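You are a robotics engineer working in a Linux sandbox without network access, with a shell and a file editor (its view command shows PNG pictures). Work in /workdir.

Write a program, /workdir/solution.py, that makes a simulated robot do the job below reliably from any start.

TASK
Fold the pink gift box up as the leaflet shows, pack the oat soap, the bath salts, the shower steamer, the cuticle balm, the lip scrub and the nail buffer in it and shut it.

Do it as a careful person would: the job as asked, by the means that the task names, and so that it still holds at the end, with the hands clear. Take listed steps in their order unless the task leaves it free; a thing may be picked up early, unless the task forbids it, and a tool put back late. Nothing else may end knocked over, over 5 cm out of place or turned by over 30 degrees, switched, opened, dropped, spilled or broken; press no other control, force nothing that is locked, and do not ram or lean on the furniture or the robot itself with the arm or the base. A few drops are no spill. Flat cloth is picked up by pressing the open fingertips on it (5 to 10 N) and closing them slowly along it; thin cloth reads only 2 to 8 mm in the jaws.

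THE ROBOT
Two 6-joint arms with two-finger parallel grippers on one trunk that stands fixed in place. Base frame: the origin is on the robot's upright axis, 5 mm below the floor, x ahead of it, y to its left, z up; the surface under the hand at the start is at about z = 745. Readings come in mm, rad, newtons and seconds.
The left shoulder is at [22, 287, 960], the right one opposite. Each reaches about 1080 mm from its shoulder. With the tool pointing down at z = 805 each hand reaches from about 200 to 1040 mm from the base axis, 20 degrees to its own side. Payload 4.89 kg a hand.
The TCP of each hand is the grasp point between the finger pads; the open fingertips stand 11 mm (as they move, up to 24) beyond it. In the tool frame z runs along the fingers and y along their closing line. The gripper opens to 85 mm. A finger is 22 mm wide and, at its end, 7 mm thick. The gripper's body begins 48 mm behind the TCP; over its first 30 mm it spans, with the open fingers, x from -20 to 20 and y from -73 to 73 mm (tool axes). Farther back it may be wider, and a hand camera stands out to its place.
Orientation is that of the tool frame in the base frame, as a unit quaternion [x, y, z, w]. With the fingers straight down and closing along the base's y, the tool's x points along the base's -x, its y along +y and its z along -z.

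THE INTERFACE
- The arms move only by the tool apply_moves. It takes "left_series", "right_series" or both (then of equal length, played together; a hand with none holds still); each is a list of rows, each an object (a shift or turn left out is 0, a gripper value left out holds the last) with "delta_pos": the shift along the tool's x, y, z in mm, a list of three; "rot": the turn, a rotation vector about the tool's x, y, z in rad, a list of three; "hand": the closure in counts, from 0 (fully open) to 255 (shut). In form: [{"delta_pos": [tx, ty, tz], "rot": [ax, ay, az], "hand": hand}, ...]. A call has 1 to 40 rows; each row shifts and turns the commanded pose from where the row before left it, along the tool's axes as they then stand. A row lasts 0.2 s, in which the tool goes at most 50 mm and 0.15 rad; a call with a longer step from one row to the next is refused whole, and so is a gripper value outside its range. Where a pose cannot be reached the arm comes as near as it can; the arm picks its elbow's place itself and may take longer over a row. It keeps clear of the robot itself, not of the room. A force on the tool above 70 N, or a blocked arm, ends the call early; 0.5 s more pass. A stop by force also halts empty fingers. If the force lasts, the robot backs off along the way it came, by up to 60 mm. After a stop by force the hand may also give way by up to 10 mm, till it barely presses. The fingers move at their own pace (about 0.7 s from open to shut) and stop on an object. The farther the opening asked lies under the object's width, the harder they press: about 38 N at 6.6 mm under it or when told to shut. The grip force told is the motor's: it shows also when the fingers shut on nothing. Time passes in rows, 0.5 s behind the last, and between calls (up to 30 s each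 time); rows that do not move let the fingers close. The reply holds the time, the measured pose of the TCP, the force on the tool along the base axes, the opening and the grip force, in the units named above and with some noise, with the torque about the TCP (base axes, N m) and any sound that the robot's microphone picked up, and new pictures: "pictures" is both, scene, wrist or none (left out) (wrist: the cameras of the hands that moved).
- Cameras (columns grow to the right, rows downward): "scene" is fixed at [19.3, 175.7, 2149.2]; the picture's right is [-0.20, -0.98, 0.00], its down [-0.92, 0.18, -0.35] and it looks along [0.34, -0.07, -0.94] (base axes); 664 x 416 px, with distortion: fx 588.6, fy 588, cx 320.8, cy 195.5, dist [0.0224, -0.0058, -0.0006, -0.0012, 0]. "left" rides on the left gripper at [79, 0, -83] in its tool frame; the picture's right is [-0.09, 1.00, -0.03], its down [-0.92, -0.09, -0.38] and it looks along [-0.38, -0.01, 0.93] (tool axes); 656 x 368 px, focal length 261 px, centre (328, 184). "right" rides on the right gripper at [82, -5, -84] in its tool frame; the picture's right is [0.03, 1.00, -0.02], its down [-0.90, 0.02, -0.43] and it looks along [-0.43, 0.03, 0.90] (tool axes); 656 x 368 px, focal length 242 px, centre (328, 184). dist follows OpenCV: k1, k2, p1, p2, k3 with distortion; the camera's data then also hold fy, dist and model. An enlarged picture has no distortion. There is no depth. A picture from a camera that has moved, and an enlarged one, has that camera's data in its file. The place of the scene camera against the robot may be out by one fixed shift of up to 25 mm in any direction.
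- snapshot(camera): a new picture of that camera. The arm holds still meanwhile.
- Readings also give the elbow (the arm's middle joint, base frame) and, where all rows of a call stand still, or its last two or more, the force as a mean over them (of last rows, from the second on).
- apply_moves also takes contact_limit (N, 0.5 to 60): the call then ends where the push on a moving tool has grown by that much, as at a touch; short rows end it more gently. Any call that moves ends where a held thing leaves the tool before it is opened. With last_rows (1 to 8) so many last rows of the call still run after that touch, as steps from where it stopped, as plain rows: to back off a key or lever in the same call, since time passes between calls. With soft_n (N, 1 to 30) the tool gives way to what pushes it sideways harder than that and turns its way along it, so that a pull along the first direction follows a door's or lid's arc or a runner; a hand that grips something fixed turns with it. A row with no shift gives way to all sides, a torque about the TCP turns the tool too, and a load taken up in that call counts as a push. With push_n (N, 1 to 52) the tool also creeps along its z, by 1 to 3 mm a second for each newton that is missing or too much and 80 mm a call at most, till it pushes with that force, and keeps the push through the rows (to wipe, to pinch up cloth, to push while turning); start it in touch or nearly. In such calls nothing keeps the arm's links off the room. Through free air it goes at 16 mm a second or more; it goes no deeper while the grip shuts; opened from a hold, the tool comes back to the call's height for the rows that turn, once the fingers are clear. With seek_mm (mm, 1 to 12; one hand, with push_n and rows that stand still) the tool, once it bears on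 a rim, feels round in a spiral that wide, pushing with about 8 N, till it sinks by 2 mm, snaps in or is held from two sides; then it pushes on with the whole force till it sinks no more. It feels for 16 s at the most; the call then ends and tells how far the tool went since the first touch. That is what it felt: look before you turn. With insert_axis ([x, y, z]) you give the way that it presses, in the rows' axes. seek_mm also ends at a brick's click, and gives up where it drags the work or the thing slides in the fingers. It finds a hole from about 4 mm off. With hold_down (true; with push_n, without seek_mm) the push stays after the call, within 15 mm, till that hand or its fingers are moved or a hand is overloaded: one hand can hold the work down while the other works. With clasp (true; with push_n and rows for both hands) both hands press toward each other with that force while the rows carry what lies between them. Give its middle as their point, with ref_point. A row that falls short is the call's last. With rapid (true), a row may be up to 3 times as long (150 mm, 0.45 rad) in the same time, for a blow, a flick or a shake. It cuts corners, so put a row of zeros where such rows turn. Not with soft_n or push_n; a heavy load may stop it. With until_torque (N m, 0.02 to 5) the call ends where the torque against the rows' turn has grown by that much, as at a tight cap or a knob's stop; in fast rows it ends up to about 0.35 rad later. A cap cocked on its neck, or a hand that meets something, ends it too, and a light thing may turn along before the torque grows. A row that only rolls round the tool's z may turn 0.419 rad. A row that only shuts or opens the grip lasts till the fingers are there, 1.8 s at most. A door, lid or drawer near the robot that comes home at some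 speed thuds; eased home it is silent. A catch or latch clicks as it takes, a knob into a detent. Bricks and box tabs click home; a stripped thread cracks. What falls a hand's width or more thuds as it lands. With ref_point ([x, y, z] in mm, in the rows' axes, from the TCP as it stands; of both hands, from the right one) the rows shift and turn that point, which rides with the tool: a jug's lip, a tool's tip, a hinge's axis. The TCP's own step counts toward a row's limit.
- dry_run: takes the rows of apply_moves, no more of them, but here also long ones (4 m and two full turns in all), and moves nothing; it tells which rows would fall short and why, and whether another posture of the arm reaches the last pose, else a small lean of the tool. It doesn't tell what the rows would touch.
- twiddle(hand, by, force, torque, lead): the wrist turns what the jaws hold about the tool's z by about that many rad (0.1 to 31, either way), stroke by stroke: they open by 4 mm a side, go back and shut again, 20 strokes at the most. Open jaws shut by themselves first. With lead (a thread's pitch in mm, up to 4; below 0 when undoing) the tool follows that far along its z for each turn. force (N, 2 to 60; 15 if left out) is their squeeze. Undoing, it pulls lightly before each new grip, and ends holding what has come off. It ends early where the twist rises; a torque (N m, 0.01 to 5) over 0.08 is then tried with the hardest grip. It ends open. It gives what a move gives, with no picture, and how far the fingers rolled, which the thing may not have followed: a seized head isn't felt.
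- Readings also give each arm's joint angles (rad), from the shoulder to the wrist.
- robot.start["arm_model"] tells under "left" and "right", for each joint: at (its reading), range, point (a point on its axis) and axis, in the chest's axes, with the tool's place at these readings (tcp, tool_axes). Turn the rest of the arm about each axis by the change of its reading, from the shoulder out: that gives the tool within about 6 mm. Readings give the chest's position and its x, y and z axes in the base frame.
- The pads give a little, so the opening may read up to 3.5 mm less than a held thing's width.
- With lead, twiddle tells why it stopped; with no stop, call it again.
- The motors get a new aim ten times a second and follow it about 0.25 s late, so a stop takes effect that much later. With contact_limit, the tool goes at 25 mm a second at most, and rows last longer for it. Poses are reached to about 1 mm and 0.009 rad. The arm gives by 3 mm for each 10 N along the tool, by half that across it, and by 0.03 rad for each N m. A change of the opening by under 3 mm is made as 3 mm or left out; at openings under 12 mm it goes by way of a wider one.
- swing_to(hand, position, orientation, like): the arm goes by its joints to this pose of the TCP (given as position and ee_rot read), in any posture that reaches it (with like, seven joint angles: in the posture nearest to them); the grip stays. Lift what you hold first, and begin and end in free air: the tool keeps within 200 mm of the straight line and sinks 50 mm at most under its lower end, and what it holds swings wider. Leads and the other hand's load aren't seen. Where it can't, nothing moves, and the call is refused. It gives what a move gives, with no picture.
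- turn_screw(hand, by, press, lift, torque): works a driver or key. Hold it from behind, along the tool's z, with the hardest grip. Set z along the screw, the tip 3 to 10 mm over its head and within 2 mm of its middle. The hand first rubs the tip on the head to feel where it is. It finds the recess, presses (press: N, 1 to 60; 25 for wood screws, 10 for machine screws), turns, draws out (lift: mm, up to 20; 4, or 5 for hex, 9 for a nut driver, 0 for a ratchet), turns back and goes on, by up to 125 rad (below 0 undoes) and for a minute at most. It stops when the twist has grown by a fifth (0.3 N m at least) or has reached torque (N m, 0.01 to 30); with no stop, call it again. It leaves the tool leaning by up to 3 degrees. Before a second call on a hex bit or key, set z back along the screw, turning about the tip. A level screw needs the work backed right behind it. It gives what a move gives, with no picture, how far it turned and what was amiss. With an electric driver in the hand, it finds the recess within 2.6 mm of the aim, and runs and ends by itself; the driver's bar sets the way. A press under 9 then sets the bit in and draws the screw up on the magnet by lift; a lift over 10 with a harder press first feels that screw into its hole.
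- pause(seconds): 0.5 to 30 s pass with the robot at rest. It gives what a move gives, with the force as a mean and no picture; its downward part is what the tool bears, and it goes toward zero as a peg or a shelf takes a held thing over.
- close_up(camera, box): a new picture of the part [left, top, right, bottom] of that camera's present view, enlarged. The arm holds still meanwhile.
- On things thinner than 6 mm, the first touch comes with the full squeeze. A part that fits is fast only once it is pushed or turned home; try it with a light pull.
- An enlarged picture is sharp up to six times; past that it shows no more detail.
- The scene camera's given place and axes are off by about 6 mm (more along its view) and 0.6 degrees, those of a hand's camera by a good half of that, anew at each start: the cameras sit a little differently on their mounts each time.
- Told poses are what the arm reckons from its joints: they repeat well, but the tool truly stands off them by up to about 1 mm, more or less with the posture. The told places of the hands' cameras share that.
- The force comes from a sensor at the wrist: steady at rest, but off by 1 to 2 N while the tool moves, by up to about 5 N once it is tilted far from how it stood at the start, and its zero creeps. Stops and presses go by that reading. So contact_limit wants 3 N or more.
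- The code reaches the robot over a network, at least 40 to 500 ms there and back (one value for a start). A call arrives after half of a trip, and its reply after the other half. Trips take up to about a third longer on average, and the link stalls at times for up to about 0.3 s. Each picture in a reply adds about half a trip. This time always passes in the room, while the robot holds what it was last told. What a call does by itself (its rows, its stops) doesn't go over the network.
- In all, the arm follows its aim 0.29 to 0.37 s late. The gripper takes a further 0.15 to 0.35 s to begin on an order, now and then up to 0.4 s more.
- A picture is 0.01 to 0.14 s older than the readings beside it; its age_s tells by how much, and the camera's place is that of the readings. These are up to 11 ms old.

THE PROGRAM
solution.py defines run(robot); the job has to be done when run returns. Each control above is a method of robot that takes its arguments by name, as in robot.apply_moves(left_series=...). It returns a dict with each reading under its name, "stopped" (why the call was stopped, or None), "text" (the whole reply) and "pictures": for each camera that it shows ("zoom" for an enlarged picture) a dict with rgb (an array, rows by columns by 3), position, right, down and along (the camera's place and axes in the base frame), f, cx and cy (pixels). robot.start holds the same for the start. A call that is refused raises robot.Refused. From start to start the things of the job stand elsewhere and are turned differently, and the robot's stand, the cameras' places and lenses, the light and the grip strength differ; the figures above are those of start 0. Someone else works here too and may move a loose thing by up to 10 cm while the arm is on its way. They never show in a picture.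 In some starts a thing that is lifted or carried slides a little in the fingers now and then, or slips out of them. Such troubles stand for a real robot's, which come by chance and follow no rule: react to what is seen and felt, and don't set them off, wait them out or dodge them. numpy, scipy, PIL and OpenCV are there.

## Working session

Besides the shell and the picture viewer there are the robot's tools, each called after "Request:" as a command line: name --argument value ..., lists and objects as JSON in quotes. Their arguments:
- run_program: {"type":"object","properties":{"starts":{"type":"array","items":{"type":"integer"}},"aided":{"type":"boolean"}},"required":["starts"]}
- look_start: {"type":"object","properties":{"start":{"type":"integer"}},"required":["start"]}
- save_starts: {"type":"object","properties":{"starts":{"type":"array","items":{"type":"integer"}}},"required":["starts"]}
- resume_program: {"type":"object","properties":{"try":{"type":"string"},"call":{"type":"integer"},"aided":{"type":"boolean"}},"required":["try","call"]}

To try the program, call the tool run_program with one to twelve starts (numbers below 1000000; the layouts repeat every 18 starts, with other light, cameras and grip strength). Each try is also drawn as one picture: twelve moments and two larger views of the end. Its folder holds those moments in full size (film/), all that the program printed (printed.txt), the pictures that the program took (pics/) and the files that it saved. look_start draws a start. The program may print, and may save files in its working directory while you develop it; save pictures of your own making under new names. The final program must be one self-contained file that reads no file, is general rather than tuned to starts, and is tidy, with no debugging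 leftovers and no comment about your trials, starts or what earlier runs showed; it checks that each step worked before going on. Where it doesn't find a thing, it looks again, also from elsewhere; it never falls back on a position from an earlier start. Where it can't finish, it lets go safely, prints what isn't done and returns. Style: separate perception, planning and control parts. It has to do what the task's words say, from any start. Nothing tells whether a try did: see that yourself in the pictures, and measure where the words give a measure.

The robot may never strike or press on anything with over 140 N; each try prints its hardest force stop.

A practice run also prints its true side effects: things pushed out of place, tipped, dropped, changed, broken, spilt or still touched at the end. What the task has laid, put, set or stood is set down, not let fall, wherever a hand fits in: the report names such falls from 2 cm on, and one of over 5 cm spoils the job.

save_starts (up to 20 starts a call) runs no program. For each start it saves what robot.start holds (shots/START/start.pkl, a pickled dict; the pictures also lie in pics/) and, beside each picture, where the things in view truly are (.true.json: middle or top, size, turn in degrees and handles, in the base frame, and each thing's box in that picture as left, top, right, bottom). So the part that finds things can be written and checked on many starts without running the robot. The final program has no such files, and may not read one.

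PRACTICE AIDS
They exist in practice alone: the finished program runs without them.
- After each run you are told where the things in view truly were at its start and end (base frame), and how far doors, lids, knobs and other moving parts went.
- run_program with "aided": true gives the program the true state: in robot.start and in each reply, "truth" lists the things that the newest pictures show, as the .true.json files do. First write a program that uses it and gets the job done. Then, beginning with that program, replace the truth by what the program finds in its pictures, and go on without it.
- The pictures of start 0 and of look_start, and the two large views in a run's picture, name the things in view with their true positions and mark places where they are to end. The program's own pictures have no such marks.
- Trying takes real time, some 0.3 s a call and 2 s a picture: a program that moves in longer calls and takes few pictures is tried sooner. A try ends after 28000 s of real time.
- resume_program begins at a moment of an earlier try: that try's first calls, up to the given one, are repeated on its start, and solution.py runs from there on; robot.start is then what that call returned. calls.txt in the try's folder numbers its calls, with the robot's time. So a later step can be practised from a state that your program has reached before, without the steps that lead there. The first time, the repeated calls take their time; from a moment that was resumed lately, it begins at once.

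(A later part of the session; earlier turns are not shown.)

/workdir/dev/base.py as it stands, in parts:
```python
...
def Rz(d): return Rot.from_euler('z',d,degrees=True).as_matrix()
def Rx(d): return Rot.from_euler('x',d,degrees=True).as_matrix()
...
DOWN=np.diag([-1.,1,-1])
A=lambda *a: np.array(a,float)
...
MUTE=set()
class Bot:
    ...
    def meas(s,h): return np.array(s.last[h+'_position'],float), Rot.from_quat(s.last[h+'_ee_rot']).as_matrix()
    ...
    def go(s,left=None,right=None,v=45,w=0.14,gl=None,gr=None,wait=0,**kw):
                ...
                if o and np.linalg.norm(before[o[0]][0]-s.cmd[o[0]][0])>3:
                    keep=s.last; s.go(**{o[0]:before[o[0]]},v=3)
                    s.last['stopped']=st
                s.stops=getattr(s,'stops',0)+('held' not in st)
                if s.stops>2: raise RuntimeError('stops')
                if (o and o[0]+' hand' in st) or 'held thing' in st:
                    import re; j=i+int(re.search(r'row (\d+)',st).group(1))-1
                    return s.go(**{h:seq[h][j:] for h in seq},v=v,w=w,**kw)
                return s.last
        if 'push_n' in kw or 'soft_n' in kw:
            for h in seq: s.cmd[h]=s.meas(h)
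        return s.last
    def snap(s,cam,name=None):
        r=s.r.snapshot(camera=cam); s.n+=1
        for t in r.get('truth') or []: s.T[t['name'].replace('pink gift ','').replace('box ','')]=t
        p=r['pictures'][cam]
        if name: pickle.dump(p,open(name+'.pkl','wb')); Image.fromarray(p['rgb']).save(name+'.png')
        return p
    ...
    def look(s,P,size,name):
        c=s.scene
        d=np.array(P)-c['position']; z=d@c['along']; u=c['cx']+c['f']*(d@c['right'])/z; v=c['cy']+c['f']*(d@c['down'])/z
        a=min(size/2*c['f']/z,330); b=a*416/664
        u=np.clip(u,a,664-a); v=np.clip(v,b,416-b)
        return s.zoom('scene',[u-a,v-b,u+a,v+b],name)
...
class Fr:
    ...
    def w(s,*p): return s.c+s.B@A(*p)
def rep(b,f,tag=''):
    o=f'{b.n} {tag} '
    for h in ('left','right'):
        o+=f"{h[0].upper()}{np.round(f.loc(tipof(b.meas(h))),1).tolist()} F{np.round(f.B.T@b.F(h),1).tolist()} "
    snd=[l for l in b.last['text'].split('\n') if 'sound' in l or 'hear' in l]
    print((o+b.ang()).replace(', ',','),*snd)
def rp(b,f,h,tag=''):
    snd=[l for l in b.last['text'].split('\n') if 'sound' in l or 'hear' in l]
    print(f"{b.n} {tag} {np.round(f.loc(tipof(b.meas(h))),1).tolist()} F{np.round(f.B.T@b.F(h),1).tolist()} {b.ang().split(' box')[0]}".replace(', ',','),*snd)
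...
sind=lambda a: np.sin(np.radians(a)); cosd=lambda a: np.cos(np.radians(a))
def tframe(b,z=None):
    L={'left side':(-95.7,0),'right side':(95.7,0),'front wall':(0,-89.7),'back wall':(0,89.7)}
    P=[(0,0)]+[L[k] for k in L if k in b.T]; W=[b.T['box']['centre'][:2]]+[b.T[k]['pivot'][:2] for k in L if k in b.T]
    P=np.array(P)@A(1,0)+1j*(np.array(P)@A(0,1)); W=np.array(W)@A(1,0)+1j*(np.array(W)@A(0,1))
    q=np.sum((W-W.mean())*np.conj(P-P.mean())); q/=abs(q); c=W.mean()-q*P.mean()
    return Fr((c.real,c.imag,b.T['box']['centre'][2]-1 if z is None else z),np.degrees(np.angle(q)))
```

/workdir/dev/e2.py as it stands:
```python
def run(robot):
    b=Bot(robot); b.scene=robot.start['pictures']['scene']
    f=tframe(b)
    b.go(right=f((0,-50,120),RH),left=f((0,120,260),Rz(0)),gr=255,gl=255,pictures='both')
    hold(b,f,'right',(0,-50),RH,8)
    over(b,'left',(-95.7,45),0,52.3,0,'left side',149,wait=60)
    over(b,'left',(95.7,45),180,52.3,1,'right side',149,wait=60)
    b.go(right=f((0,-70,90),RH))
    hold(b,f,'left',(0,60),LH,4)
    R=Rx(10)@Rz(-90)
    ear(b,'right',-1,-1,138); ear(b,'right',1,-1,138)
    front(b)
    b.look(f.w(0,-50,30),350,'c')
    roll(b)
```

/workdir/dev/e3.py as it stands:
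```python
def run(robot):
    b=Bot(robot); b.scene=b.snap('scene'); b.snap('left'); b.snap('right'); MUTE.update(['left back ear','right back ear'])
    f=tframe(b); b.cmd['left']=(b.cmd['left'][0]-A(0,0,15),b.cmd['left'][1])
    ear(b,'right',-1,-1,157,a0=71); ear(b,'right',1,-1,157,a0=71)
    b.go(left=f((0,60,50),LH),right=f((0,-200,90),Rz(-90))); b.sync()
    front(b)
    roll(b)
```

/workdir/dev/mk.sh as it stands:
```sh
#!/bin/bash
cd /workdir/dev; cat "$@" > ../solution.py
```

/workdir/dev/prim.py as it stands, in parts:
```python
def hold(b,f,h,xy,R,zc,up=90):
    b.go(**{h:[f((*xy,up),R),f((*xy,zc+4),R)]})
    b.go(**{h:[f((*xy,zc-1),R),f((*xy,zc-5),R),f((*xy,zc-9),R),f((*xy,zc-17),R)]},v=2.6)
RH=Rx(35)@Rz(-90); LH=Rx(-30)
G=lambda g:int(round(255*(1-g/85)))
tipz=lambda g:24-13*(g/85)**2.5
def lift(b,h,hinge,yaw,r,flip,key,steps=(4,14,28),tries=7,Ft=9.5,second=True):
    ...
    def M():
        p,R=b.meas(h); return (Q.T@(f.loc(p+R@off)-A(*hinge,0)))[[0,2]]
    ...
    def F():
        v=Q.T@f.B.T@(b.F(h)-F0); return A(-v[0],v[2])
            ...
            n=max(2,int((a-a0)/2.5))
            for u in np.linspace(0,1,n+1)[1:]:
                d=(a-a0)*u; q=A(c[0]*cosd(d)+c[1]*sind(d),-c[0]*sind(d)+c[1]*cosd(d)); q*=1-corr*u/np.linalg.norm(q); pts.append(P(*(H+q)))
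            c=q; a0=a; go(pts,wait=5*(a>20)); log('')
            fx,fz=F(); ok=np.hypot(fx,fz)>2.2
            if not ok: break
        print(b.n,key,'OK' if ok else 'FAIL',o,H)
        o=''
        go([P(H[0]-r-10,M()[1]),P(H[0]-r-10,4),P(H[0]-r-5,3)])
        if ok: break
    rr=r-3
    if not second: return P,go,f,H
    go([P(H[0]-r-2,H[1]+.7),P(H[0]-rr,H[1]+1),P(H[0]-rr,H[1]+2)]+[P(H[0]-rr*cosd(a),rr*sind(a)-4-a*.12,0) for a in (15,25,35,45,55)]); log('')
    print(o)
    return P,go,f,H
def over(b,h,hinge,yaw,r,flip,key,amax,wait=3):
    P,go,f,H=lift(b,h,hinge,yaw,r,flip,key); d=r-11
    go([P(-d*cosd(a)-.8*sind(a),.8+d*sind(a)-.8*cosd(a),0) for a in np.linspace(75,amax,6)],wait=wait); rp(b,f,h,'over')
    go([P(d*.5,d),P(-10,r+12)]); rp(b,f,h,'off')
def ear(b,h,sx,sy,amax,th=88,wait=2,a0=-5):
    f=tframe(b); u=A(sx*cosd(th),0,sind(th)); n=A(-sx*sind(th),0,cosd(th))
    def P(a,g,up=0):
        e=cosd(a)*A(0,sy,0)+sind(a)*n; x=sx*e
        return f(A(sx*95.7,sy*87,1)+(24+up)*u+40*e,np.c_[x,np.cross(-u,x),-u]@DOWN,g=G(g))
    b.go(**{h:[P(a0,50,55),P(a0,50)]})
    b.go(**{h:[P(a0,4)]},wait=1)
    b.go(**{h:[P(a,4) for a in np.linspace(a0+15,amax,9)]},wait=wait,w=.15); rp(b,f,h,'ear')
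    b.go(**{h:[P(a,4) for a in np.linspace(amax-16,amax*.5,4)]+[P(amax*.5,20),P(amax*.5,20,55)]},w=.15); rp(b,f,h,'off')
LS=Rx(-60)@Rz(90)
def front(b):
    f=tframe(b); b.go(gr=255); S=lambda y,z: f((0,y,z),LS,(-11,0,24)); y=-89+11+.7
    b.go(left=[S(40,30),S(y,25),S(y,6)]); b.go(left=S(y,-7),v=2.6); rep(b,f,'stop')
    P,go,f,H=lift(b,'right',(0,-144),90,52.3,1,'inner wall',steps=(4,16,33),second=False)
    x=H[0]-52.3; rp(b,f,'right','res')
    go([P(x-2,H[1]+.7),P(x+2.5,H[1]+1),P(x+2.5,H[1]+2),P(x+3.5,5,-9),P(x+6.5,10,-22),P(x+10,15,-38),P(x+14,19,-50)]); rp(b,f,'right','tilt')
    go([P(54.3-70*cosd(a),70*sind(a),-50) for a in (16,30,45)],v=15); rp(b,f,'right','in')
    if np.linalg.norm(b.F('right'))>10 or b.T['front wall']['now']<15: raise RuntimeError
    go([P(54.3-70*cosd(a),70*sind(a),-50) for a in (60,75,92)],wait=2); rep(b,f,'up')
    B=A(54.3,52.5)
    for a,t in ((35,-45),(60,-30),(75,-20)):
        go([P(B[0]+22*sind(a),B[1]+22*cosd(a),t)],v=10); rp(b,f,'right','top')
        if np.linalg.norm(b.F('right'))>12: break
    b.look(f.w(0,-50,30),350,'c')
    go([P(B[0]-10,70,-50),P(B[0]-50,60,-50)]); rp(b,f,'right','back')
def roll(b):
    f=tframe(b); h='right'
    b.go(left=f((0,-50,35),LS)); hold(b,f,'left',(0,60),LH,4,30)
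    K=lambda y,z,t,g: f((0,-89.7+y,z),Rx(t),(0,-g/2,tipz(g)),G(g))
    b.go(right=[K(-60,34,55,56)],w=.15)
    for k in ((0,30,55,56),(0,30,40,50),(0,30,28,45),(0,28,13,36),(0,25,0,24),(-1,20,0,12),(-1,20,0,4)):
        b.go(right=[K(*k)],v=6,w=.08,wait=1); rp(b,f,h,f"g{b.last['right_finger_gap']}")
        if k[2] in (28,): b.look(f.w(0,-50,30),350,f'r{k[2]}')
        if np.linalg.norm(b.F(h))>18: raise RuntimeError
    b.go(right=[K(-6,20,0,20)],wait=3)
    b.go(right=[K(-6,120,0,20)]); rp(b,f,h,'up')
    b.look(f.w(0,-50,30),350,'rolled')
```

View /tmp/a.png

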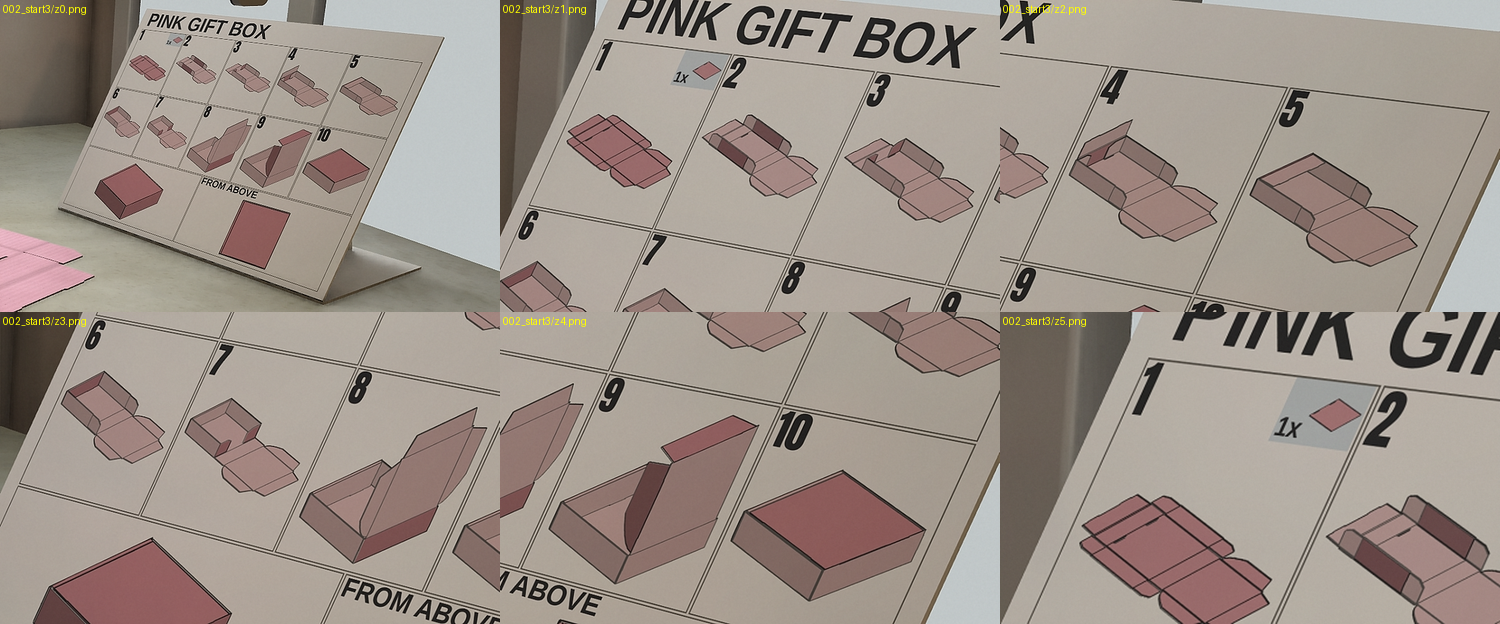

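```bash
cd /workdir && sed -n 40,62p runs/029_start16/calls.txt | cut -c1-150
python3 - <<'E'
import re
s=open('dev/prim.py').read()
s=s.replace("""        go([P(H[0]-r-10,M()[1]),P(H[0]-r-10,4),P(H[0]-r-5,3)])
        if ok: break
""","""        if ok and not second: return P,go,f,M()
        go([P(H[0]-r-10,M()[1]),P(H[0]-r-10,4),P(H[0]-r-5,3)])
        if ok: break
""")
i=s.index('def front(b)'); j=s.index('def roll(b)')
s=s[:i]+'''def backstop(b):
    f=tframe(b); b.go(gr=255); S=lambda y,z: f((0,y,z),LS,(-11,0,24)); y=-89+11+.7
    b.go(left=[S(40,30),S(y,25),S(y,6)]); b.go(left=S(y,-7),v=2.6); rep(b,f,'stop')
def front(b):
    P,go,f,m=lift(b,'right',(0,-144),90,52.3,1,'inner wall',steps=(4,14,26),second=False)
    x,z=m
    go([P(x+1,z,-15),P(x+2,z,-30),P(x+6,z,-50)]); rp(b,f,'right','tilt')
    go([P(54.3-76*cosd(a),76*sind(a),-50) for a in (22,33,45)],v=12); rp(b,f,'right','in')
    if np.linalg.norm(b.F('right'))>10 or b.T['front wall']['now']<15: raise RuntimeError
    go([P(54.3-76*cosd(a),76*sind(a),-50) for a in (60,75,92)],wait=2); rep(b,f,'up')
    B=A(54.3,52.5)
    for a,t in ((35,-45),(60,-30),(80,-20)):
        go([P(B[0]+23*sind(a),B[1]+23*cosd(a),t)],v=10); rp(b,f,'right','top')
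        if np.linalg.norm(b.F('right'))>12: break
    b.look(f.w(0,-50,30),350,'c')
    go([P(B[0]-10,70,-50),P(B[0]-50,60,-50)]); rp(b,f,'right','back')
'''+s[j:]
open('dev/prim.py','w').write(s)
open('dev/e3.py','w').write('''def run(robot):
    b=Bot(robot); b.scene=b.snap('scene'); b.snap('left'); b.snap('right'); MUTE.update(['left back ear','right back ear'])
    f=tframe(b); b.cmd['left']=f((0,-77.3,-7),LS,(-11,0,24))
    front(b)
    roll(b)
''')
E
dev/mk.sh base.py prim.py e3.py
```

```text
40 107.4 s apply_moves
41 112.2 s apply_moves
42 116.2 s apply_moves
43 116.4 s snapshot
44 116.7 s snapshot
45 117.0 s snapshot
46 119.6 s apply_moves
47 121.4 s apply_moves
48 126.3 s apply_moves
49 130.3 s apply_moves
50 132.5 s apply_moves
51 134.6 s apply_moves
52 140.0 s apply_moves
53 144.1 s apply_moves
54 148.3 s apply_moves
55 150.7 s apply_moves
56 154.7 s apply_moves
57 156.6 s apply_moves
58 158.4 s apply_moves
59 160.0 s apply_moves
60 161.4 s apply_moves
61 162.6 s apply_moves
62 164.3 s apply_moves
```

Request:
resume_program --try "029_start16" --call 57 --aided true

```text
start 16: the program crashed; ended at 201 s after 26 calls; force stops 0; side effects: gift box is still touched; gift box inner is still touched; picture: runs/030_start16/film.png
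truly, at the start (base frame, mm): pink gift box middle [502.0, 180.0, 748.0], turned 8.0 degrees; oat soap middle [427.0, -70.0, 764.0], turned 178.0 degrees; pink gift box inside top [501.0, 181.0, 749.0], turned 8.0 degrees; bath salts middle [422.0, -151.0, 765.0], turned -98.0 degrees; shower steamer middle [503.0, -94.0, 765.0], turned -151.0 degrees; cuticle balm middle [505.0, -161.0, 763.0], turned 67.0 degrees; lip scrub middle [595.0, -70.0, 765.0], turned 154.0 degrees; nail buffer middle [581.0, -181.0, 764.0], turned 97.0 degrees; pink gift box front wall middle [519.0, 65.0, 748.0], turned to -0.0 degrees (shut 90.0, open 0.0); pink gift box right side middle [622.0, 198.0, 748.0], turned to 0.0 degrees (shut 90.0, open 0.0); pink gift box wall top middle [523.0, 37.0, 748.0], turned to -0.0 degrees (shut 90.0, open 0.0); pink gift box right front ear middle [639.0, 82.0, 748.0], turned to -0.0 degrees (shut 90.0, open 0.0); pink gift box inner wall middle [527.0, 10.0, 748.0], turned to -0.0 degrees (shut 90.0, open 0.0); pink gift box back wall middle [485.0, 294.0, 748.0], turned to -0.0 degrees (shut 90.0, open 0.0); pink gift box left side middle [381.0, 162.0, 748.0], turned to -0.0 degrees (shut 90.0, open 0.0); coral towel middle [694.0, -369.0, 769.0], its own corners [[664.0, -253.0, 753.0], [616.0, -357.0, 754.0], [585.0, -474.0, 755.0], [694.0, -275.0, 790.0]], 29% lying open
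truly, at the end (base frame, mm): pink gift box middle [505.0, 181.0, 748.0], turned 8.0 degrees; oat soap middle [427.0, -70.0, 764.0], turned 178.0 degrees; pink gift box inside top [505.0, 182.0, 749.0], turned 8.0 degrees; bath salts middle [422.0, -151.0, 765.0], turned -98.0 degrees; shower steamer middle [503.0, -94.0, 765.0], turned -151.0 degrees; cuticle balm middle [505.0, -161.0, 763.0], turned 67.0 degrees; lip scrub middle [595.0, -70.0, 765.0], turned 154.0 degrees; nail buffer middle [581.0, -181.0, 764.0], turned 97.0 degrees; pink gift box wall top middle [517.0, 94.0, 803.0], turned to 13.6 degrees (shut 90.0, open 0.0); pink gift box inner wall middle [514.0, 120.0, 801.0], turned to 82.6 degrees (shut 90.0, open 0.0); pink gift box front wall middle [517.0, 93.0, 774.0], turned to 91.8 degrees (shut 90.0, open 0.0); pink gift box back wall middle [489.0, 295.0, 748.0], turned to 0.0 degrees (shut 90.0, open 0.0); pink gift box right front ear middle [586.0, 111.0, 777.0], turned to 104.0 degrees (shut 90.0, open 0.0); pink gift box left front ear middle [447.0, 91.0, 777.0], turned to 102.4 degrees (shut 90.0, open 0.0); pink gift box right back ear middle [591.0, 308.0, 773.0], turned to -9.0 degrees (shut 90.0, open 0.0); pink gift box left back ear middle [387.0, 280.0, 773.0], turned to -8.4 degrees (shut 90.0, open 0.0)
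truly, parts that move: pink gift box front wall turns from 90 (shut) to 0 (open) degrees: -0 at the start, -0 to 93.1 on the way, 91.8 at the end; pink gift box right side turns from 90 (shut) to 0 (open) degrees: 0 at the start, 0 to 86.2 on the way, 83.7 at the end; pink gift box wall top turns from 90 (shut) to 0 (open) degrees: -0 at the start, -0 to 19.1 on the way, 13.6 at the end; pink gift box right front ear turns from 90 (shut) to 0 (open) degrees: -0 at the start, -0 to 155.1 on the way, 104 at the end; pink gift box inner wall turns from 90 (shut) to 0 (open) degrees: -0 at the start, -0 to 82.6 on the way, 82.6 at the end; pink gift box back wall turns from 90 (shut) to 0 (open) degrees: -0 at the start, -0 to -0 on the way, 0 at the end; pink gift box left side turns from 90 (shut) to 0 (open) degrees: -0 at the start, -0 to 85.7 on the way, 80.9 at the end; pink gift box left back ear turns from 90 (shut) to 0 (open) degrees: -8.4 at the start, -8.4 to -8.4 on the way, -8.4 at the end
9 inner wall OK  p0:10,2@-0.2>-0 9,-0@1.7>-0 11,0@10.0>6 8,1@20.7>11 [-0.5 -0.2]
10 tilt [0.8,-198.2,14.8] F[-2.5,-12.2,6.7] rfe=82 lfe=80 wt=12 iw=13 rs=86 ls=84
11 in [0.6,-151.2,45.9] F[0.3,-1.5,1.7] fw=26 rfe=82 lfe=80 wt=8 iw=48 rs=86 ls=84
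12 up L[0.8,-82.3,10.8] F[-2.6,2.2,26.2] R[0.7,-94.7,68.9] F[-0.1,-1.4,5.6] fw=73 rfe=87 lfe=86 wt=9 iw=48 rs=83 ls=81 box=[504.0,180.0,748.0],8.0,0
13 top [0.5,-85.2,64.5] F[0.6,-1.3,4.4] fw=87 rfe=89 lfe=89 wt=6 iw=41 rs=83 ls=81
14 top [1.2,-81.2,60.8] F[-0.3,-4.1,8.6] fw=92 rfe=107 lfe=103 wt=11 iw=47 rs=83 ls=81
15 top [1.1,-79.3,59.8] F[-1.9,-6.5,15.6] fw=93 rfe=114 lfe=108 wt=19 iw=49 rs=83 ls=81
17 back [0.4,-146.9,52.2] F[0.1,-0.3,2.8] fw=48 rfe=84 lfe=83 wt=6 iw=28 rs=83 ls=81
22 g56.0 [0.7,-70.7,49.5] F[-0.4,-0.2,4.7] fw=91 rfe=93 lfe=93 wt=13 iw=47 rs=82 ls=81
23 g50.4 [1.0,-69.3,43.3] F[1.1,-0.8,4.4] fw=92 rfe=106 lfe=103 wt=18 iw=62 rs=82 ls=81
24 g48.0 [1.2,-69.4,44.0] F[-3.4,-4.0,16.0] fw=92 rfe=106 lfe=103 wt=17 iw=70 rs=82 ls=81
26 g41.3 [1.4,-69.3,45.5] F[-7.0,2.4,33.6] fw=92 rfe=104 lfe=102 wt=14 iw=82 rs=84 ls=81
Traceback (most recent call last):
  File "solution.py", line 222, in run
    roll(b)
    ~~~~^^^
  File "solution.py", line 214, in roll
    if np.linalg.norm(b.F(h))>18: raise RuntimeError
                                  ^^^^^^^^^^^^^^^^^^
RuntimeError
```

```bash
cd /workdir
python3 - <<'E'
s=open('dev/prim.py').read()
i=s.index('def front(b)')
s=s[:i]+'''def front(b,Ft=5.5):
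    f=tframe(b); h='right'; off=A(-11,7,24); r=88
    P=lambda x,a,dz=0,dr=0: f((x,-89.7-(r-dr)*cosd(a),(r-dr)*sind(a)+dz),Rz(2),off)
    go=lambda p,**k: b.go(right=p,**k)
    go([P(-98,0,75),P(-98,0,4)],wait=2,gr=255); F0=b.F(h); F=lambda: f.B.T@(b.F(h)-F0)*A(-1,1,1)
    z=-1.5; x=-96
    go([P(x,0,z)],v=2.5)
    for i in range(4):
        if F()[2]>1: break
        z-=1; go([P(x,0,z)])
    z+=(F()[2]-1)/3.3; x=-92+1.5
    for i in range(6):
        go([P(x,0,z)],v=3); fx,_,fz=F(); e=Ft-(fx-.6*max(fz,0))
        if e<1 and fz<4: break
        x+=np.clip(e/3,-1,2); z+=(fz-1)/3.3*(0.8 if fz>1 else .3)
    rp(b,f,h,'push')
    for aa in ((2,4,6),(10,14,18,22),(28,34,40,46),(54,62,70,78)):
        go([P(x,a,z,min(a/40,.5)) for a in aa]); rp(b,f,h,'')
    go([P(x-12,78,z)]); rep(b,f,'off')
def roll(b):
    f=tframe(b); h='right'
    U=lambda y,z,t,g: f((0,-89.7+y,z),Rx(t),(0,g/2,tipz(g)),G(g))
    K=lambda y,z,t,g: f((0,-89.7+y,z),Rx(t),(0,-g/2,tipz(g)),G(g))
    b.go(right=[f((-115,-195,85),Rx(25)),U(-105,55,55,0)],left=[f((0,-50,30),LH),f((0,60,30),LH)],w=.15)
    hold(b,f,'left',(0,60),LH,4,30)
    b.go(right=[U(-76*cosd(a)-5,76*sind(a)-5,55,0) for a in (32,45,60,75,90)],v=15); rp(b,f,h,'up')
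    V=lambda r,be,t,g: U(r*sind(be)-.8*cosd(be),52.5+r*cosd(be)+.8*sind(be),t,g)
    for k in (V(24,20,55,10),V(26,40,55,30),K(-1,30,50,52),K(-1,30,40,47),K(-1,30,28,43),K(-1,28,13,36),K(-1,25,0,24),K(-1,20,0,12),K(-1,20,0,5)):
        b.go(right=[k],v=6,w=.08,wait=1); rp(b,f,h,f"g{b.last['right_finger_gap']}")
        if np.linalg.norm(b.F(h))>18: raise RuntimeError
    b.go(right=[K(-6,20,0,20)],wait=3)
    b.go(right=[K(-6,120,0,20)]); rp(b,f,h,'up')
    b.look(f.w(0,-50,30),350,'rolled')
'''
s=s.replace("""def ear(b,h,sx,sy,amax,th=88,wait=2,a0=-5):
    f=tframe(b); u=A(sx*cosd(th),0,sind(th)); n=A(-sx*sind(th),0,cosd(th))
    def P(a,g,up=0):
""","""def ear(b,h,sx,sy,amax,th=88,wait=2,a0=-5):
    f=tframe(b)
    def P(a,g,up=0,th=th):
        u=A(sx*cosd(th),0,sind(th)); n=A(-sx*sind(th),0,cosd(th))
""")
open('dev/prim.py','w').write(s)
open('dev/e2.py','w').write('''def run(robot):
    b=Bot(robot); b.scene=robot.start['pictures']['scene']
    f=tframe(b); MUTE.update(['left back ear','right back ear'])
    b.go(right=f((0,-50,120),RH),left=f((0,120,260),Rz(0)),gr=255,gl=255,pictures='both')
    hold(b,f,'right',(0,-50),RH,8)
    over(b,'left',(-95.7,45),0,52.3,0,'left side',152,wait=105)
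    over(b,'left',(95.7,45),180,52.3,1,'right side',152,wait=105)
    b.go(right=f((0,-70,90),RH))
    hold(b,f,'left',(0,60),LH,4)
    ear(b,'right',1,-1,150,89); ear(b,'right',-1,-1,150,89)
    b.go(right=f((-110,-185,90),Rz(0)),left=f((0,60,30),LH))
    hold(b,f,'left',(0,-50),LH,4,30)
    front(b)
    roll(b)
''')
E
dev/mk.sh base.py prim.py e2.py
```

```text
(no output)
```

Request:
run_program --starts '[6]' --aided true

```text
start 6: the program ran to its end; ended at 196 s after 87 calls; force stops 0; side effects: gift box is still touched; picture: runs/031_start6/film.png
truly, at the start (base frame, mm): pink gift box middle [471.0, 97.0, 738.0], turned 1.0 degrees; oat soap middle [409.0, -171.0, 753.0], turned 84.0 degrees; pink gift box inside top [471.0, 98.0, 739.0], turned 1.0 degrees; bath salts middle [410.0, -234.0, 755.0], turned -143.0 degrees; shower steamer middle [474.0, -192.0, 755.0], turned -153.0 degrees; cuticle balm middle [477.0, -263.0, 752.0], turned 123.0 degrees; lip scrub middle [562.0, -190.0, 755.0], turned -54.0 degrees; nail buffer middle [561.0, -247.0, 754.0], turned 106.0 degrees; coral towel middle [645.0, -448.0, 758.0], its own corners [[607.0, -334.0, 743.0], [566.0, -441.0, 743.0], [543.0, -560.0, 744.0], [638.0, -354.0, 779.0]], 29% lying open; pink gift box right side middle [593.0, 99.0, 738.0], turned to 0.0 degrees (shut 90.0, open 0.0); pink gift box right front ear middle [594.0, -18.0, 738.0], turned to -0.0 degrees (shut 90.0, open 0.0); pink gift box front wall middle [472.0, -19.0, 738.0], turned to -0.0 degrees (shut 90.0, open 0.0); pink gift box wall top middle [473.0, -47.0, 738.0], turned to -0.0 degrees (shut 90.0, open 0.0); pink gift box right back ear middle [591.0, 214.0, 738.0], turned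 to 0.0 degrees (shut 90.0, open 0.0); gift box leaflet middle [800.0, -25.0, 870.0], turned -98.0 degrees; pink gift box inner wall middle [473.0, -75.0, 738.0], turned to -0.0 degrees (shut 90.0, open 0.0)
truly, at the end (base frame, mm): pink gift box middle [475.0, 95.0, 738.0], turned -1.0 degrees; oat soap middle [409.0, -171.0, 753.0], turned 84.0 degrees; pink gift box inside top [475.0, 97.0, 739.0], turned -1.0 degrees; bath salts middle [410.0, -234.0, 755.0], turned -143.0 degrees; shower steamer middle [474.0, -192.0, 755.0], turned -153.0 degrees; cuticle balm middle [477.0, -263.0, 752.0], turned 123.0 degrees; lip scrub middle [562.0, -190.0, 755.0], turned -54.0 degrees; nail buffer middle [561.0, -247.0, 754.0], turned 106.0 degrees; pink gift box back wall middle [477.0, 211.0, 738.0], turned to 0.0 degrees (shut 90.0, open 0.0); pink gift box left back ear middle [376.0, 211.0, 763.0], turned to -6.9 degrees (shut 90.0, open 0.0); pink gift box right back ear middle [579.0, 208.0, 763.0], turned to -11.1 degrees (shut 90.0, open 0.0); pink gift box left side middle [378.0, 97.0, 764.0], turned to 86.9 degrees (shut 90.0, open 0.0); pink gift box right side middle [572.0, 94.0, 764.0], turned to 88.4 degrees (shut 90.0, open 0.0); pink gift box lid middle [478.0, 323.0, 738.0], turned to -0.0 degrees (shut 90.0, open 0.0); pink gift box front wall middle [474.0, -20.0, 738.0], turned to -0.0 degrees (shut 90.0, open 0.0); pink gift box left lid wing middle [365.0, 328.0, 738.0], turned to 0.0 degrees (shut 90.0, open 0.0)
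truly, parts that move: pink gift box right side turns from 90 (shut) to 0 (open) degrees: 0 at the start, 0 to 148.1 on the way, 88.4 at the end; pink gift box right front ear turns from 90 (shut) to 0 (open) degrees: -0 at the start, -25.5 to -0 on the way, -11.1 at the end; pink gift box front wall turns from 90 (shut) to 0 (open) degrees: -0 at the start, -0 to -0 on the way, -0 at the end; pink gift box wall top turns from 90 (shut) to 0 (open) degrees: -0 at the start, -0 to -0 on the way, -0 at the end; pink gift box right back ear turns from 90 (shut) to 0 (open) degrees: 0 at the start, -25.5 to 0 on the way, -11.1 at the end; pink gift box inner wall turns from 90 (shut) to 0 (open) degrees: -0 at the start, -0 to -0 on the way, -0 at the end; pink gift box left front ear turns from 90 (shut) to 0 (open) degrees: -0 at the start, -18.7 to -0 on the way, -6.9 at the end; pink gift box left side turns from 90 (shut) to 0 (open) degrees: 0 at the start, 0 to 145.7 on the way, 86.9 at the end
12 left side FAIL  p3:11,3@-0.0>0 10,-0@1.9>2 10,-1@10.2>12 0,0@22.8>6 [ 2.4 -0. ]
21 left side OK  p1:11,3@-0.1>6 9,0@2.6>9 7,-0@10.8>19 3,-1@21.9>32 [ 4.3 -0.1]
 5,4@31.7>55
26 over [-70.5,44.7,23.6] F[-1.8,0.3,4.7] lfe=-19 ls=146
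27 off [-117.4,45.4,65.5] F[-0.2,0.2,-0.3] lfe=-7 ls=87
CLEAR 28 4
34 right side OK  p0:9,0@-0.3>0 9,-0@2.6>3 8,-1@11.4>13 8,1@23.2>27 [ 0.6 -0.3]
 6,3@33.3>55
39 over [70.8,44.7,23.7] F[3.4,1.3,3.8] rs=148 rfe=-26 lfe=-7 ls=87
40 off [115.6,44.7,65.8] F[-0.1,0.4,0.0] rs=89 rfe=-11 lfe=-7 ls=87
46 ear [38.1,-88.8,87.6] F[-0.2,0.3,-0.5] rs=88 rfe=-11 lfe=-7 ls=87
47 off [-18.7,-94.7,132.6] F[-0.0,0.2,-0.7] rs=88 rfe=-11 lfe=-7 ls=87
50 ear [20.6,21.5,198.6] F[0.4,0.7,-0.4] rs=88 rfe=-11 lfe=-7 ls=87
51 off [-5.2,-42.8,223.6] F[0.1,0.2,-0.9] rs=88 rfe=-11 lfe=-7 ls=87
66 push [-64.8,-40.3,110.1] F[0.1,0.2,-0.2] rs=88 rfe=-11 lfe=-7 ls=87
67  [-64.4,-44.9,117.8] F[0.5,0.2,-0.5] rs=88 rfe=-11 lfe=-7 ls=87
68  [-65.9,-51.3,141.8] F[-0.4,0.2,-0.8] rs=88 rfe=-11 lfe=-7 ls=87
69  [-61.0,-50.6,177.5] F[0.4,0.0,-0.2] rs=88 rfe=-11 lfe=-7 ls=87
70  [-40.8,-32.7,217.4] F[0.3,0.3,-0.4] rs=88 rfe=-11 lfe=-7 ls=87
71 off L[-1.0,-48.2,2.2] F[-5.3,1.1,33.9] R[-50.1,-25.6,219.4] F[0.3,-0.1,-0.4] rs=88 rfe=-11 lfe=-7 ls=87 box=[474.0,95.0,738.0],0.0,0
75 up [38.7,-66.2,210.4] F[0.5,1.0,0.2] rs=88 rfe=-11 lfe=-7 ls=87
76 g10.0 [44.9,-59.5,214.4] F[0.2,0.8,0.6] rs=88 rfe=-11 lfe=-7 ls=87
77 g30.0 [48.8,-52.8,206.2] F[0.6,0.6,0.8] rs=88 rfe=-11 lfe=-7 ls=87
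78 g52.0 [58.0,-41.1,199.6] F[0.6,0.7,0.8] rs=88 rfe=-11 lfe=-7 ls=87
79 g46.8 [58.9,-38.9,195.1] F[0.5,1.3,0.3] rs=88 rfe=-11 lfe=-7 ls=87
80 g42.8 [59.9,-36.6,191.0] F[0.7,0.1,0.3] rs=88 rfe=-11 lfe=-7 ls=87
81 g36.0 [60.1,-35.4,183.9] F[0.2,-0.2,0.0] rs=88 rfe=-11 lfe=-7 ls=87
82 g24.0 [57.5,-36.5,175.5] F[-0.1,-0.1,0.3] rs=88 rfe=-11 lfe=-7 ls=87
83 g12.0 [55.0,-38.6,168.9] F[0.1,0.0,0.3] rs=88 rfe=-11 lfe=-7 ls=87
84 g6.0 [53.2,-41.1,167.0] F[-0.1,-0.0,-0.3] rs=88 rfe=-11 lfe=-7 ls=87
86 up [34.6,-79.6,257.7] F[-0.1,0.2,-0.6] rs=88 rfe=-11 lfe=-7 ls=87
```

View /workdir/runs/031_start6/film.png

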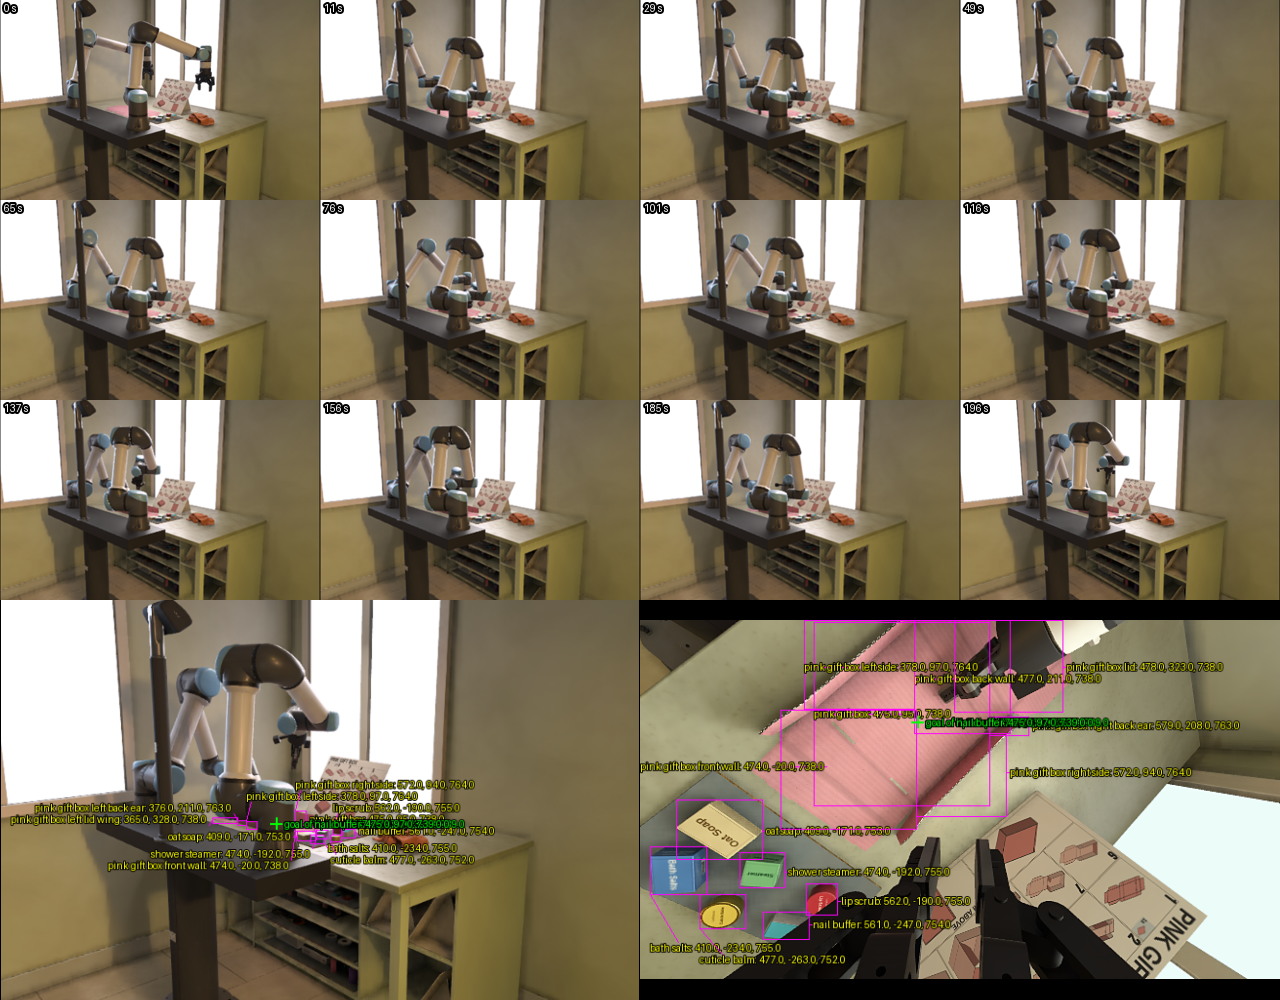

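```bash
cd /workdir && python3 -c "
import pickle
s=pickle.load(open('shots/6/start.pkl','rb'))
print(s.keys()); 
for h in ('left','right'):
    m=s['arm_model'][h]; print(h,m)
print(s['text'])
"
```

```text
dict_keys(['stopped', 'text', 'time', 'left_position', 'left_ee_rot', 'left_ft_force', 'left_wrist_torque', 'left_finger_gap', 'left_grasp_force', 'left_joint angles', 'left_elbow', 'right_position', 'right_ee_rot', 'right_ft_force', 'right_wrist_torque', 'right_finger_gap', 'right_grasp_force', 'right_joint angles', 'right_elbow', 'chest position', 'chest axes', 'pictures', 'arm_model'])
left {'at': [0.39444, 0.2721, 0.0, 1.55439, 1.82649, 1.57062, 0.39444], 'range': [[-2.96706, 2.96706], [-1.65806, 1.95477], [0.0, 0.0], [0.03491, 2.86234], [-1.15192, 4.76475], [-2.96706, 2.96706], [-3.05433, 3.05433]], 'point': [[60.0, 420.0, 0.0], [7.0, 292.6, 0.0], [7.0, 292.6, 0.0], [162.8, 369.6, 409.4], [512.9, 223.9, 310.2], [464.1, 106.7, 310.2], [556.4, 68.2, 210.2]], 'axis': [[0.0, 0.0, -1.0], [0.3843, 0.9232, 0.0], [0.0, 0.0, 0.0], [0.3843, 0.9232, 0.0], [-0.3843, -0.9232, 0.0], [0.9232, -0.3843, 0.0], [0.0001, 0.0002, 1.0]], 'slides': [False, False, False, False, False, False, False], 'tcp': [556.4, 68.2, 68.2], 'tool_axes': [[-1.0, 0.0, 0.0001], [0.0, 1.0, -0.0002], [-0.0001, -0.0002, -1.0]]}
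right {'at': [-0.4674, 0.0932, 0.0, 1.84429, 1.93749, 1.57062, -0.47002], 'range': [[-2.96706, 2.96706], [-1.65806, 1.95477], [0.0, 0.0], [0.03491, 2.86234], [-1.15192, 4.76475], [-2.96706, 2.96706], [-3.05433, 3.05433]], 'point': [[60.0, -420.0, 0.0], [122.2, -296.8, 0.0], [122.2, -296.8, 0.0], [98.5, -431.6, 423.2], [425.1, -596.5, 282.6], [482.4, -483.1, 282.6], [571.7, -528.1, 182.6]], 'axis': [[0.0, 0.0, 1.0], [0.4506, 0.8927, 0.0], [0.0, 0.0, 0.0], [0.4506, 0.8927, 0.0], [-0.4506, -0.8927, 0.0], [-0.8927, 0.4506, -0.0001], [0.0002, 0.0001, -1.0]], 'slides': [False, False, False, False, False, False, False], 'tcp': [571.7, -528.1, 40.6], 'tool_axes': [[-1.0, -0.0026, -0.0002], [-0.0026, 1.0, 0.0001], [0.0002, 0.0001, -1.0]]}
time: 0.0
left_position: [556.6, 68.2, 1028.1]
left_ee_rot: [0.0, 1.0, 0.0, 0.0]
left_ft_force: [0.0, 0.0, 0.0]
left_wrist_torque: [0.0, 0.0, 0.0]
left_finger_gap: 85.2
left_grasp_force: 0.0
left_joint angles: [0.394, 0.272, 0.0, 1.555, 1.826, 1.571, 0.394]
left_elbow: [163.0, 370.1, 1368.9]
right_position: [571.7, -528.0, 1000.6]
right_ee_rot: [-0.001, 1.0, 0.0, 0.0]
right_ft_force: [0.0, 0.0, 0.0]
right_wrist_torque: [0.0, 0.0, 0.0]
right_finger_gap: 85.2
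right_grasp_force: 0.0
right_joint angles: [-0.468, 0.093, 0.0, 1.845, 1.937, 1.571, -0.469]
right_elbow: [98.2, -432.0, 1383.0]
chest position: [0.1, 0.0, 959.9]
chest axes: [[1.0, 0.0, 0.0], [0.0, 1.0, 0.0], [0.0, 0.0, 1.0]]
```

```bash
cd /workdir
python3 - <<'E'
s=open('dev/base.py').read()
s=s.replace("""                return s.last
        if 'push_n'""","""                return s.last
            for h in seq:
                if np.linalg.norm(s.meas(h)[0]-s.cmd[h][0])>22: print(s.last['text'][:400]); raise RuntimeError('short')
        if 'push_n'""")
open('dev/base.py','w').write(s)
s=open('dev/prim.py').read()
s=s.replace("go([P(-d*cosd(a)-.8*sind(a),.8","go([P(H[0]-d*cosd(a)-.8*sind(a),.8")
open('dev/prim.py','w').write(s)
open('dev/e3.py','w').write('''def run(robot):
    b=Bot(robot); b.scene=b.snap('scene'); b.snap('left'); b.snap('right'); MUTE.update(['left back ear','right back ear'])
    f=tframe(b)
    b.go(right=f((0,-70,90),RH))
    hold(b,f,'left',(0,60),LH,4)
    b.go(right=f((0,-130,90),Rz(0)),pictures='wrist')
    ear(b,'right',1,-1,150,89); ear(b,'right',-1,-1,150,89)
    b.go(right=f((-110,-185,90),Rz(0)),left=f((0,60,30),LH),pictures='wrist')
    hold(b,f,'left',(0,-50),LH,4,30)
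    front(b)
    roll(b)
''')
E
sed -i "s/    b.look(f.w(0,-50,30),350,'rolled')/    b.snap('left','rolled')/" dev/prim.py
dev/mk.sh base.py prim.py e3.py
```

```text
(no output)
```

Request:
resume_program --try "031_start6" --call 40 --aided true

```text
start 6: the program ran to its end; ended at 210 s after 44 calls; force stops 0; side effects: gift box is still touched; picture: runs/032_start6/film.png
truly, at the start (base frame, mm): pink gift box middle [471.0, 97.0, 738.0], turned 1.0 degrees; oat soap middle [409.0, -171.0, 753.0], turned 84.0 degrees; pink gift box inside top [471.0, 98.0, 739.0], turned 1.0 degrees; bath salts middle [410.0, -234.0, 755.0], turned -143.0 degrees; shower steamer middle [474.0, -192.0, 755.0], turned -153.0 degrees; cuticle balm middle [477.0, -263.0, 752.0], turned 123.0 degrees; lip scrub middle [562.0, -190.0, 755.0], turned -54.0 degrees; nail buffer middle [561.0, -247.0, 754.0], turned 106.0 degrees; coral towel middle [645.0, -448.0, 758.0], its own corners [[607.0, -334.0, 743.0], [566.0, -441.0, 743.0], [543.0, -560.0, 744.0], [638.0, -354.0, 779.0]], 29% lying open; pink gift box right side middle [593.0, 99.0, 738.0], turned to 0.0 degrees (shut 90.0, open 0.0); pink gift box right front ear middle [594.0, -18.0, 738.0], turned to -0.0 degrees (shut 90.0, open 0.0); pink gift box front wall middle [472.0, -19.0, 738.0], turned to -0.0 degrees (shut 90.0, open 0.0); pink gift box wall top middle [473.0, -47.0, 738.0], turned to -0.0 degrees (shut 90.0, open 0.0); pink gift box right back ear middle [591.0, 214.0, 738.0], turned to 0.0 degrees (shut 90.0, open 0.0); gift box leaflet middle [800.0, -25.0, 870.0], turned -98.0 degrees; pink gift box inner wall middle [473.0, -75.0, 738.0], turned to -0.0 degrees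 (shut 90.0, open 0.0)
truly, at the end (base frame, mm): pink gift box middle [475.0, 96.0, 738.0], turned -1.0 degrees; oat soap middle [409.0, -171.0, 753.0], turned 84.0 degrees; pink gift box inside top [475.0, 97.0, 739.0], turned -1.0 degrees; bath salts middle [410.0, -234.0, 755.0], turned -143.0 degrees; shower steamer middle [474.0, -192.0, 755.0], turned -153.0 degrees; cuticle balm middle [477.0, -263.0, 752.0], turned 123.0 degrees; lip scrub middle [562.0, -190.0, 755.0], turned -54.0 degrees; nail buffer middle [561.0, -247.0, 754.0], turned 106.0 degrees; pink gift box back wall middle [477.0, 211.0, 738.0], turned to 0.0 degrees (shut 90.0, open 0.0); pink gift box left back ear middle [376.0, 212.0, 763.0], turned to -6.9 degrees (shut 90.0, open 0.0); pink gift box right back ear middle [584.0, 208.0, 762.0], turned to -11.1 degrees (shut 90.0, open 0.0); pink gift box left side middle [377.0, 98.0, 764.0], turned to 87.3 degrees (shut 90.0, open 0.0); pink gift box right side middle [576.0, 94.0, 763.0], turned to 77.2 degrees (shut 90.0, open 0.0); pink gift box right front ear middle [547.0, -1.0, 769.0], turned to 73.7 degrees (shut 90.0, open 0.0); pink gift box left front ear middle [404.0, 3.0, 765.0], turned to 75.8 degrees (shut 90.0, open 0.0); pink gift box front wall middle [472.0, -20.0, 738.0], turned to 0.5 degrees (shut 90.0, open 0.0)
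truly, parts that move: pink gift box right side turns from 90 (shut) to 0 (open) degrees: 0 at the start, 0 to 148.1 on the way, 77.2 at the end; pink gift box right front ear turns from 90 (shut) to 0 (open) degrees: -0 at the start, -25.5 to 141.4 on the way, 73.7 at the end; pink gift box front wall turns from 90 (shut) to 0 (open) degrees: -0 at the start, -0 to 4.8 on the way, 0.5 at the end; pink gift box wall top turns from 90 (shut) to 0 (open) degrees: -0 at the start, -0 to 0.6 on the way, 0.6 at the end; pink gift box right back ear turns from 90 (shut) to 0 (open) degrees: 0 at the start, -25.5 to 0 on the way, -11.1 at the end; pink gift box inner wall turns from 90 (shut) to 0 (open) degrees: -0 at the start, -0 to 0.6 on the way, 0.6 at the end; pink gift box left side turns from 90 (shut) to 0 (open) degrees: 0 at the start, 0 to 145.7 on the way, 87.3 at the end; pink gift box back wall turns from 90 (shut) to 0 (open) degrees: -0 at the start, -0 to -0 on the way, 0 at the end
STOP 10 stopped in row 17 (right hand): the held thing left the tool; the commanded pose is now th
12 ear [74.5,-50.2,23.6] F[-0.8,10.1,0.0] rs=74 rfe=141 ls=87 lfe=-7
13 off [58.3,-97.2,80.6] F[-0.2,0.2,-0.3] rs=77 rfe=74 ls=87 lfe=-7
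16 ear [-76.5,-52.0,25.8] F[-1.0,-2.1,0.1] rs=77 rfe=74 ls=89 lfe=150
17 off [-58.3,-96.0,80.5] F[-0.1,0.2,-0.4] rs=77 rfe=74 ls=87 lfe=76
23 push [-103.3,-183.5,0.0] F[-7.3,-0.3,3.4] rs=77 rfe=74 ls=87 lfe=76
24  [-103.0,-183.2,7.8] F[-4.3,-0.1,-0.6] fw=5 rs=77 rfe=74 ls=87 lfe=76
25  [-101.1,-176.5,31.9] F[-0.1,0.6,-0.4] rs=77 rfe=74 ls=87 lfe=76
26  [-101.3,-156.4,62.6] F[-0.5,-0.3,-0.2] rs=77 rfe=74 ls=87 lfe=76
27  [-101.8,-113.9,85.3] F[-0.1,0.1,-0.2] rs=77 rfe=74 ls=87 lfe=76
28 off L[2.8,-48.1,2.2] F[-7.5,1.7,42.3] R[-112.6,-114.2,85.8] F[-0.2,0.2,-0.4] rs=77 rfe=74 ls=87 lfe=76 box=[473.0,96.0,738.0],-1.0,0
32 up [0.1,-93.8,71.1] F[-0.4,-0.4,0.3] rs=77 rfe=74 ls=87 lfe=76
33 g10.0 [0.6,-84.4,71.3] F[0.1,-0.8,0.6] rs=77 rfe=74 ls=87 lfe=76
34 g30.0 [0.5,-80.5,60.6] F[-0.4,-0.5,0.3] rs=77 rfe=74 ls=87 lfe=76
35 g52.0 [0.2,-70.4,48.0] F[-0.3,-0.3,0.3] rs=77 rfe=74 ls=87 lfe=76
36 g46.8 [0.2,-69.6,43.5] F[-0.1,-0.2,0.4] rs=77 rfe=74 ls=87 lfe=76
37 g42.8 [0.1,-69.3,38.3] F[-0.2,-0.4,-0.1] rs=77 rfe=74 ls=87 lfe=76
38 g36.0 [0.3,-71.7,31.2] F[-0.2,-0.2,0.3] rs=77 rfe=74 ls=87 lfe=76
39 g24.0 [0.1,-77.7,24.8] F[-0.2,0.7,-0.3] rs=77 rfe=74 ls=87 lfe=76
40 g12.0 [0.8,-83.7,20.2] F[-0.3,0.1,0.4] rs=77 rfe=74 ls=87 lfe=76
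41 g6.0 [0.5,-87.5,20.1] F[-0.2,0.6,-0.3] rs=77 rfe=74 ls=87 lfe=76
43 up [0.2,-84.2,120.3] F[0.1,0.2,-0.6] rs=77 rfe=74 ls=87 lfe=76
```

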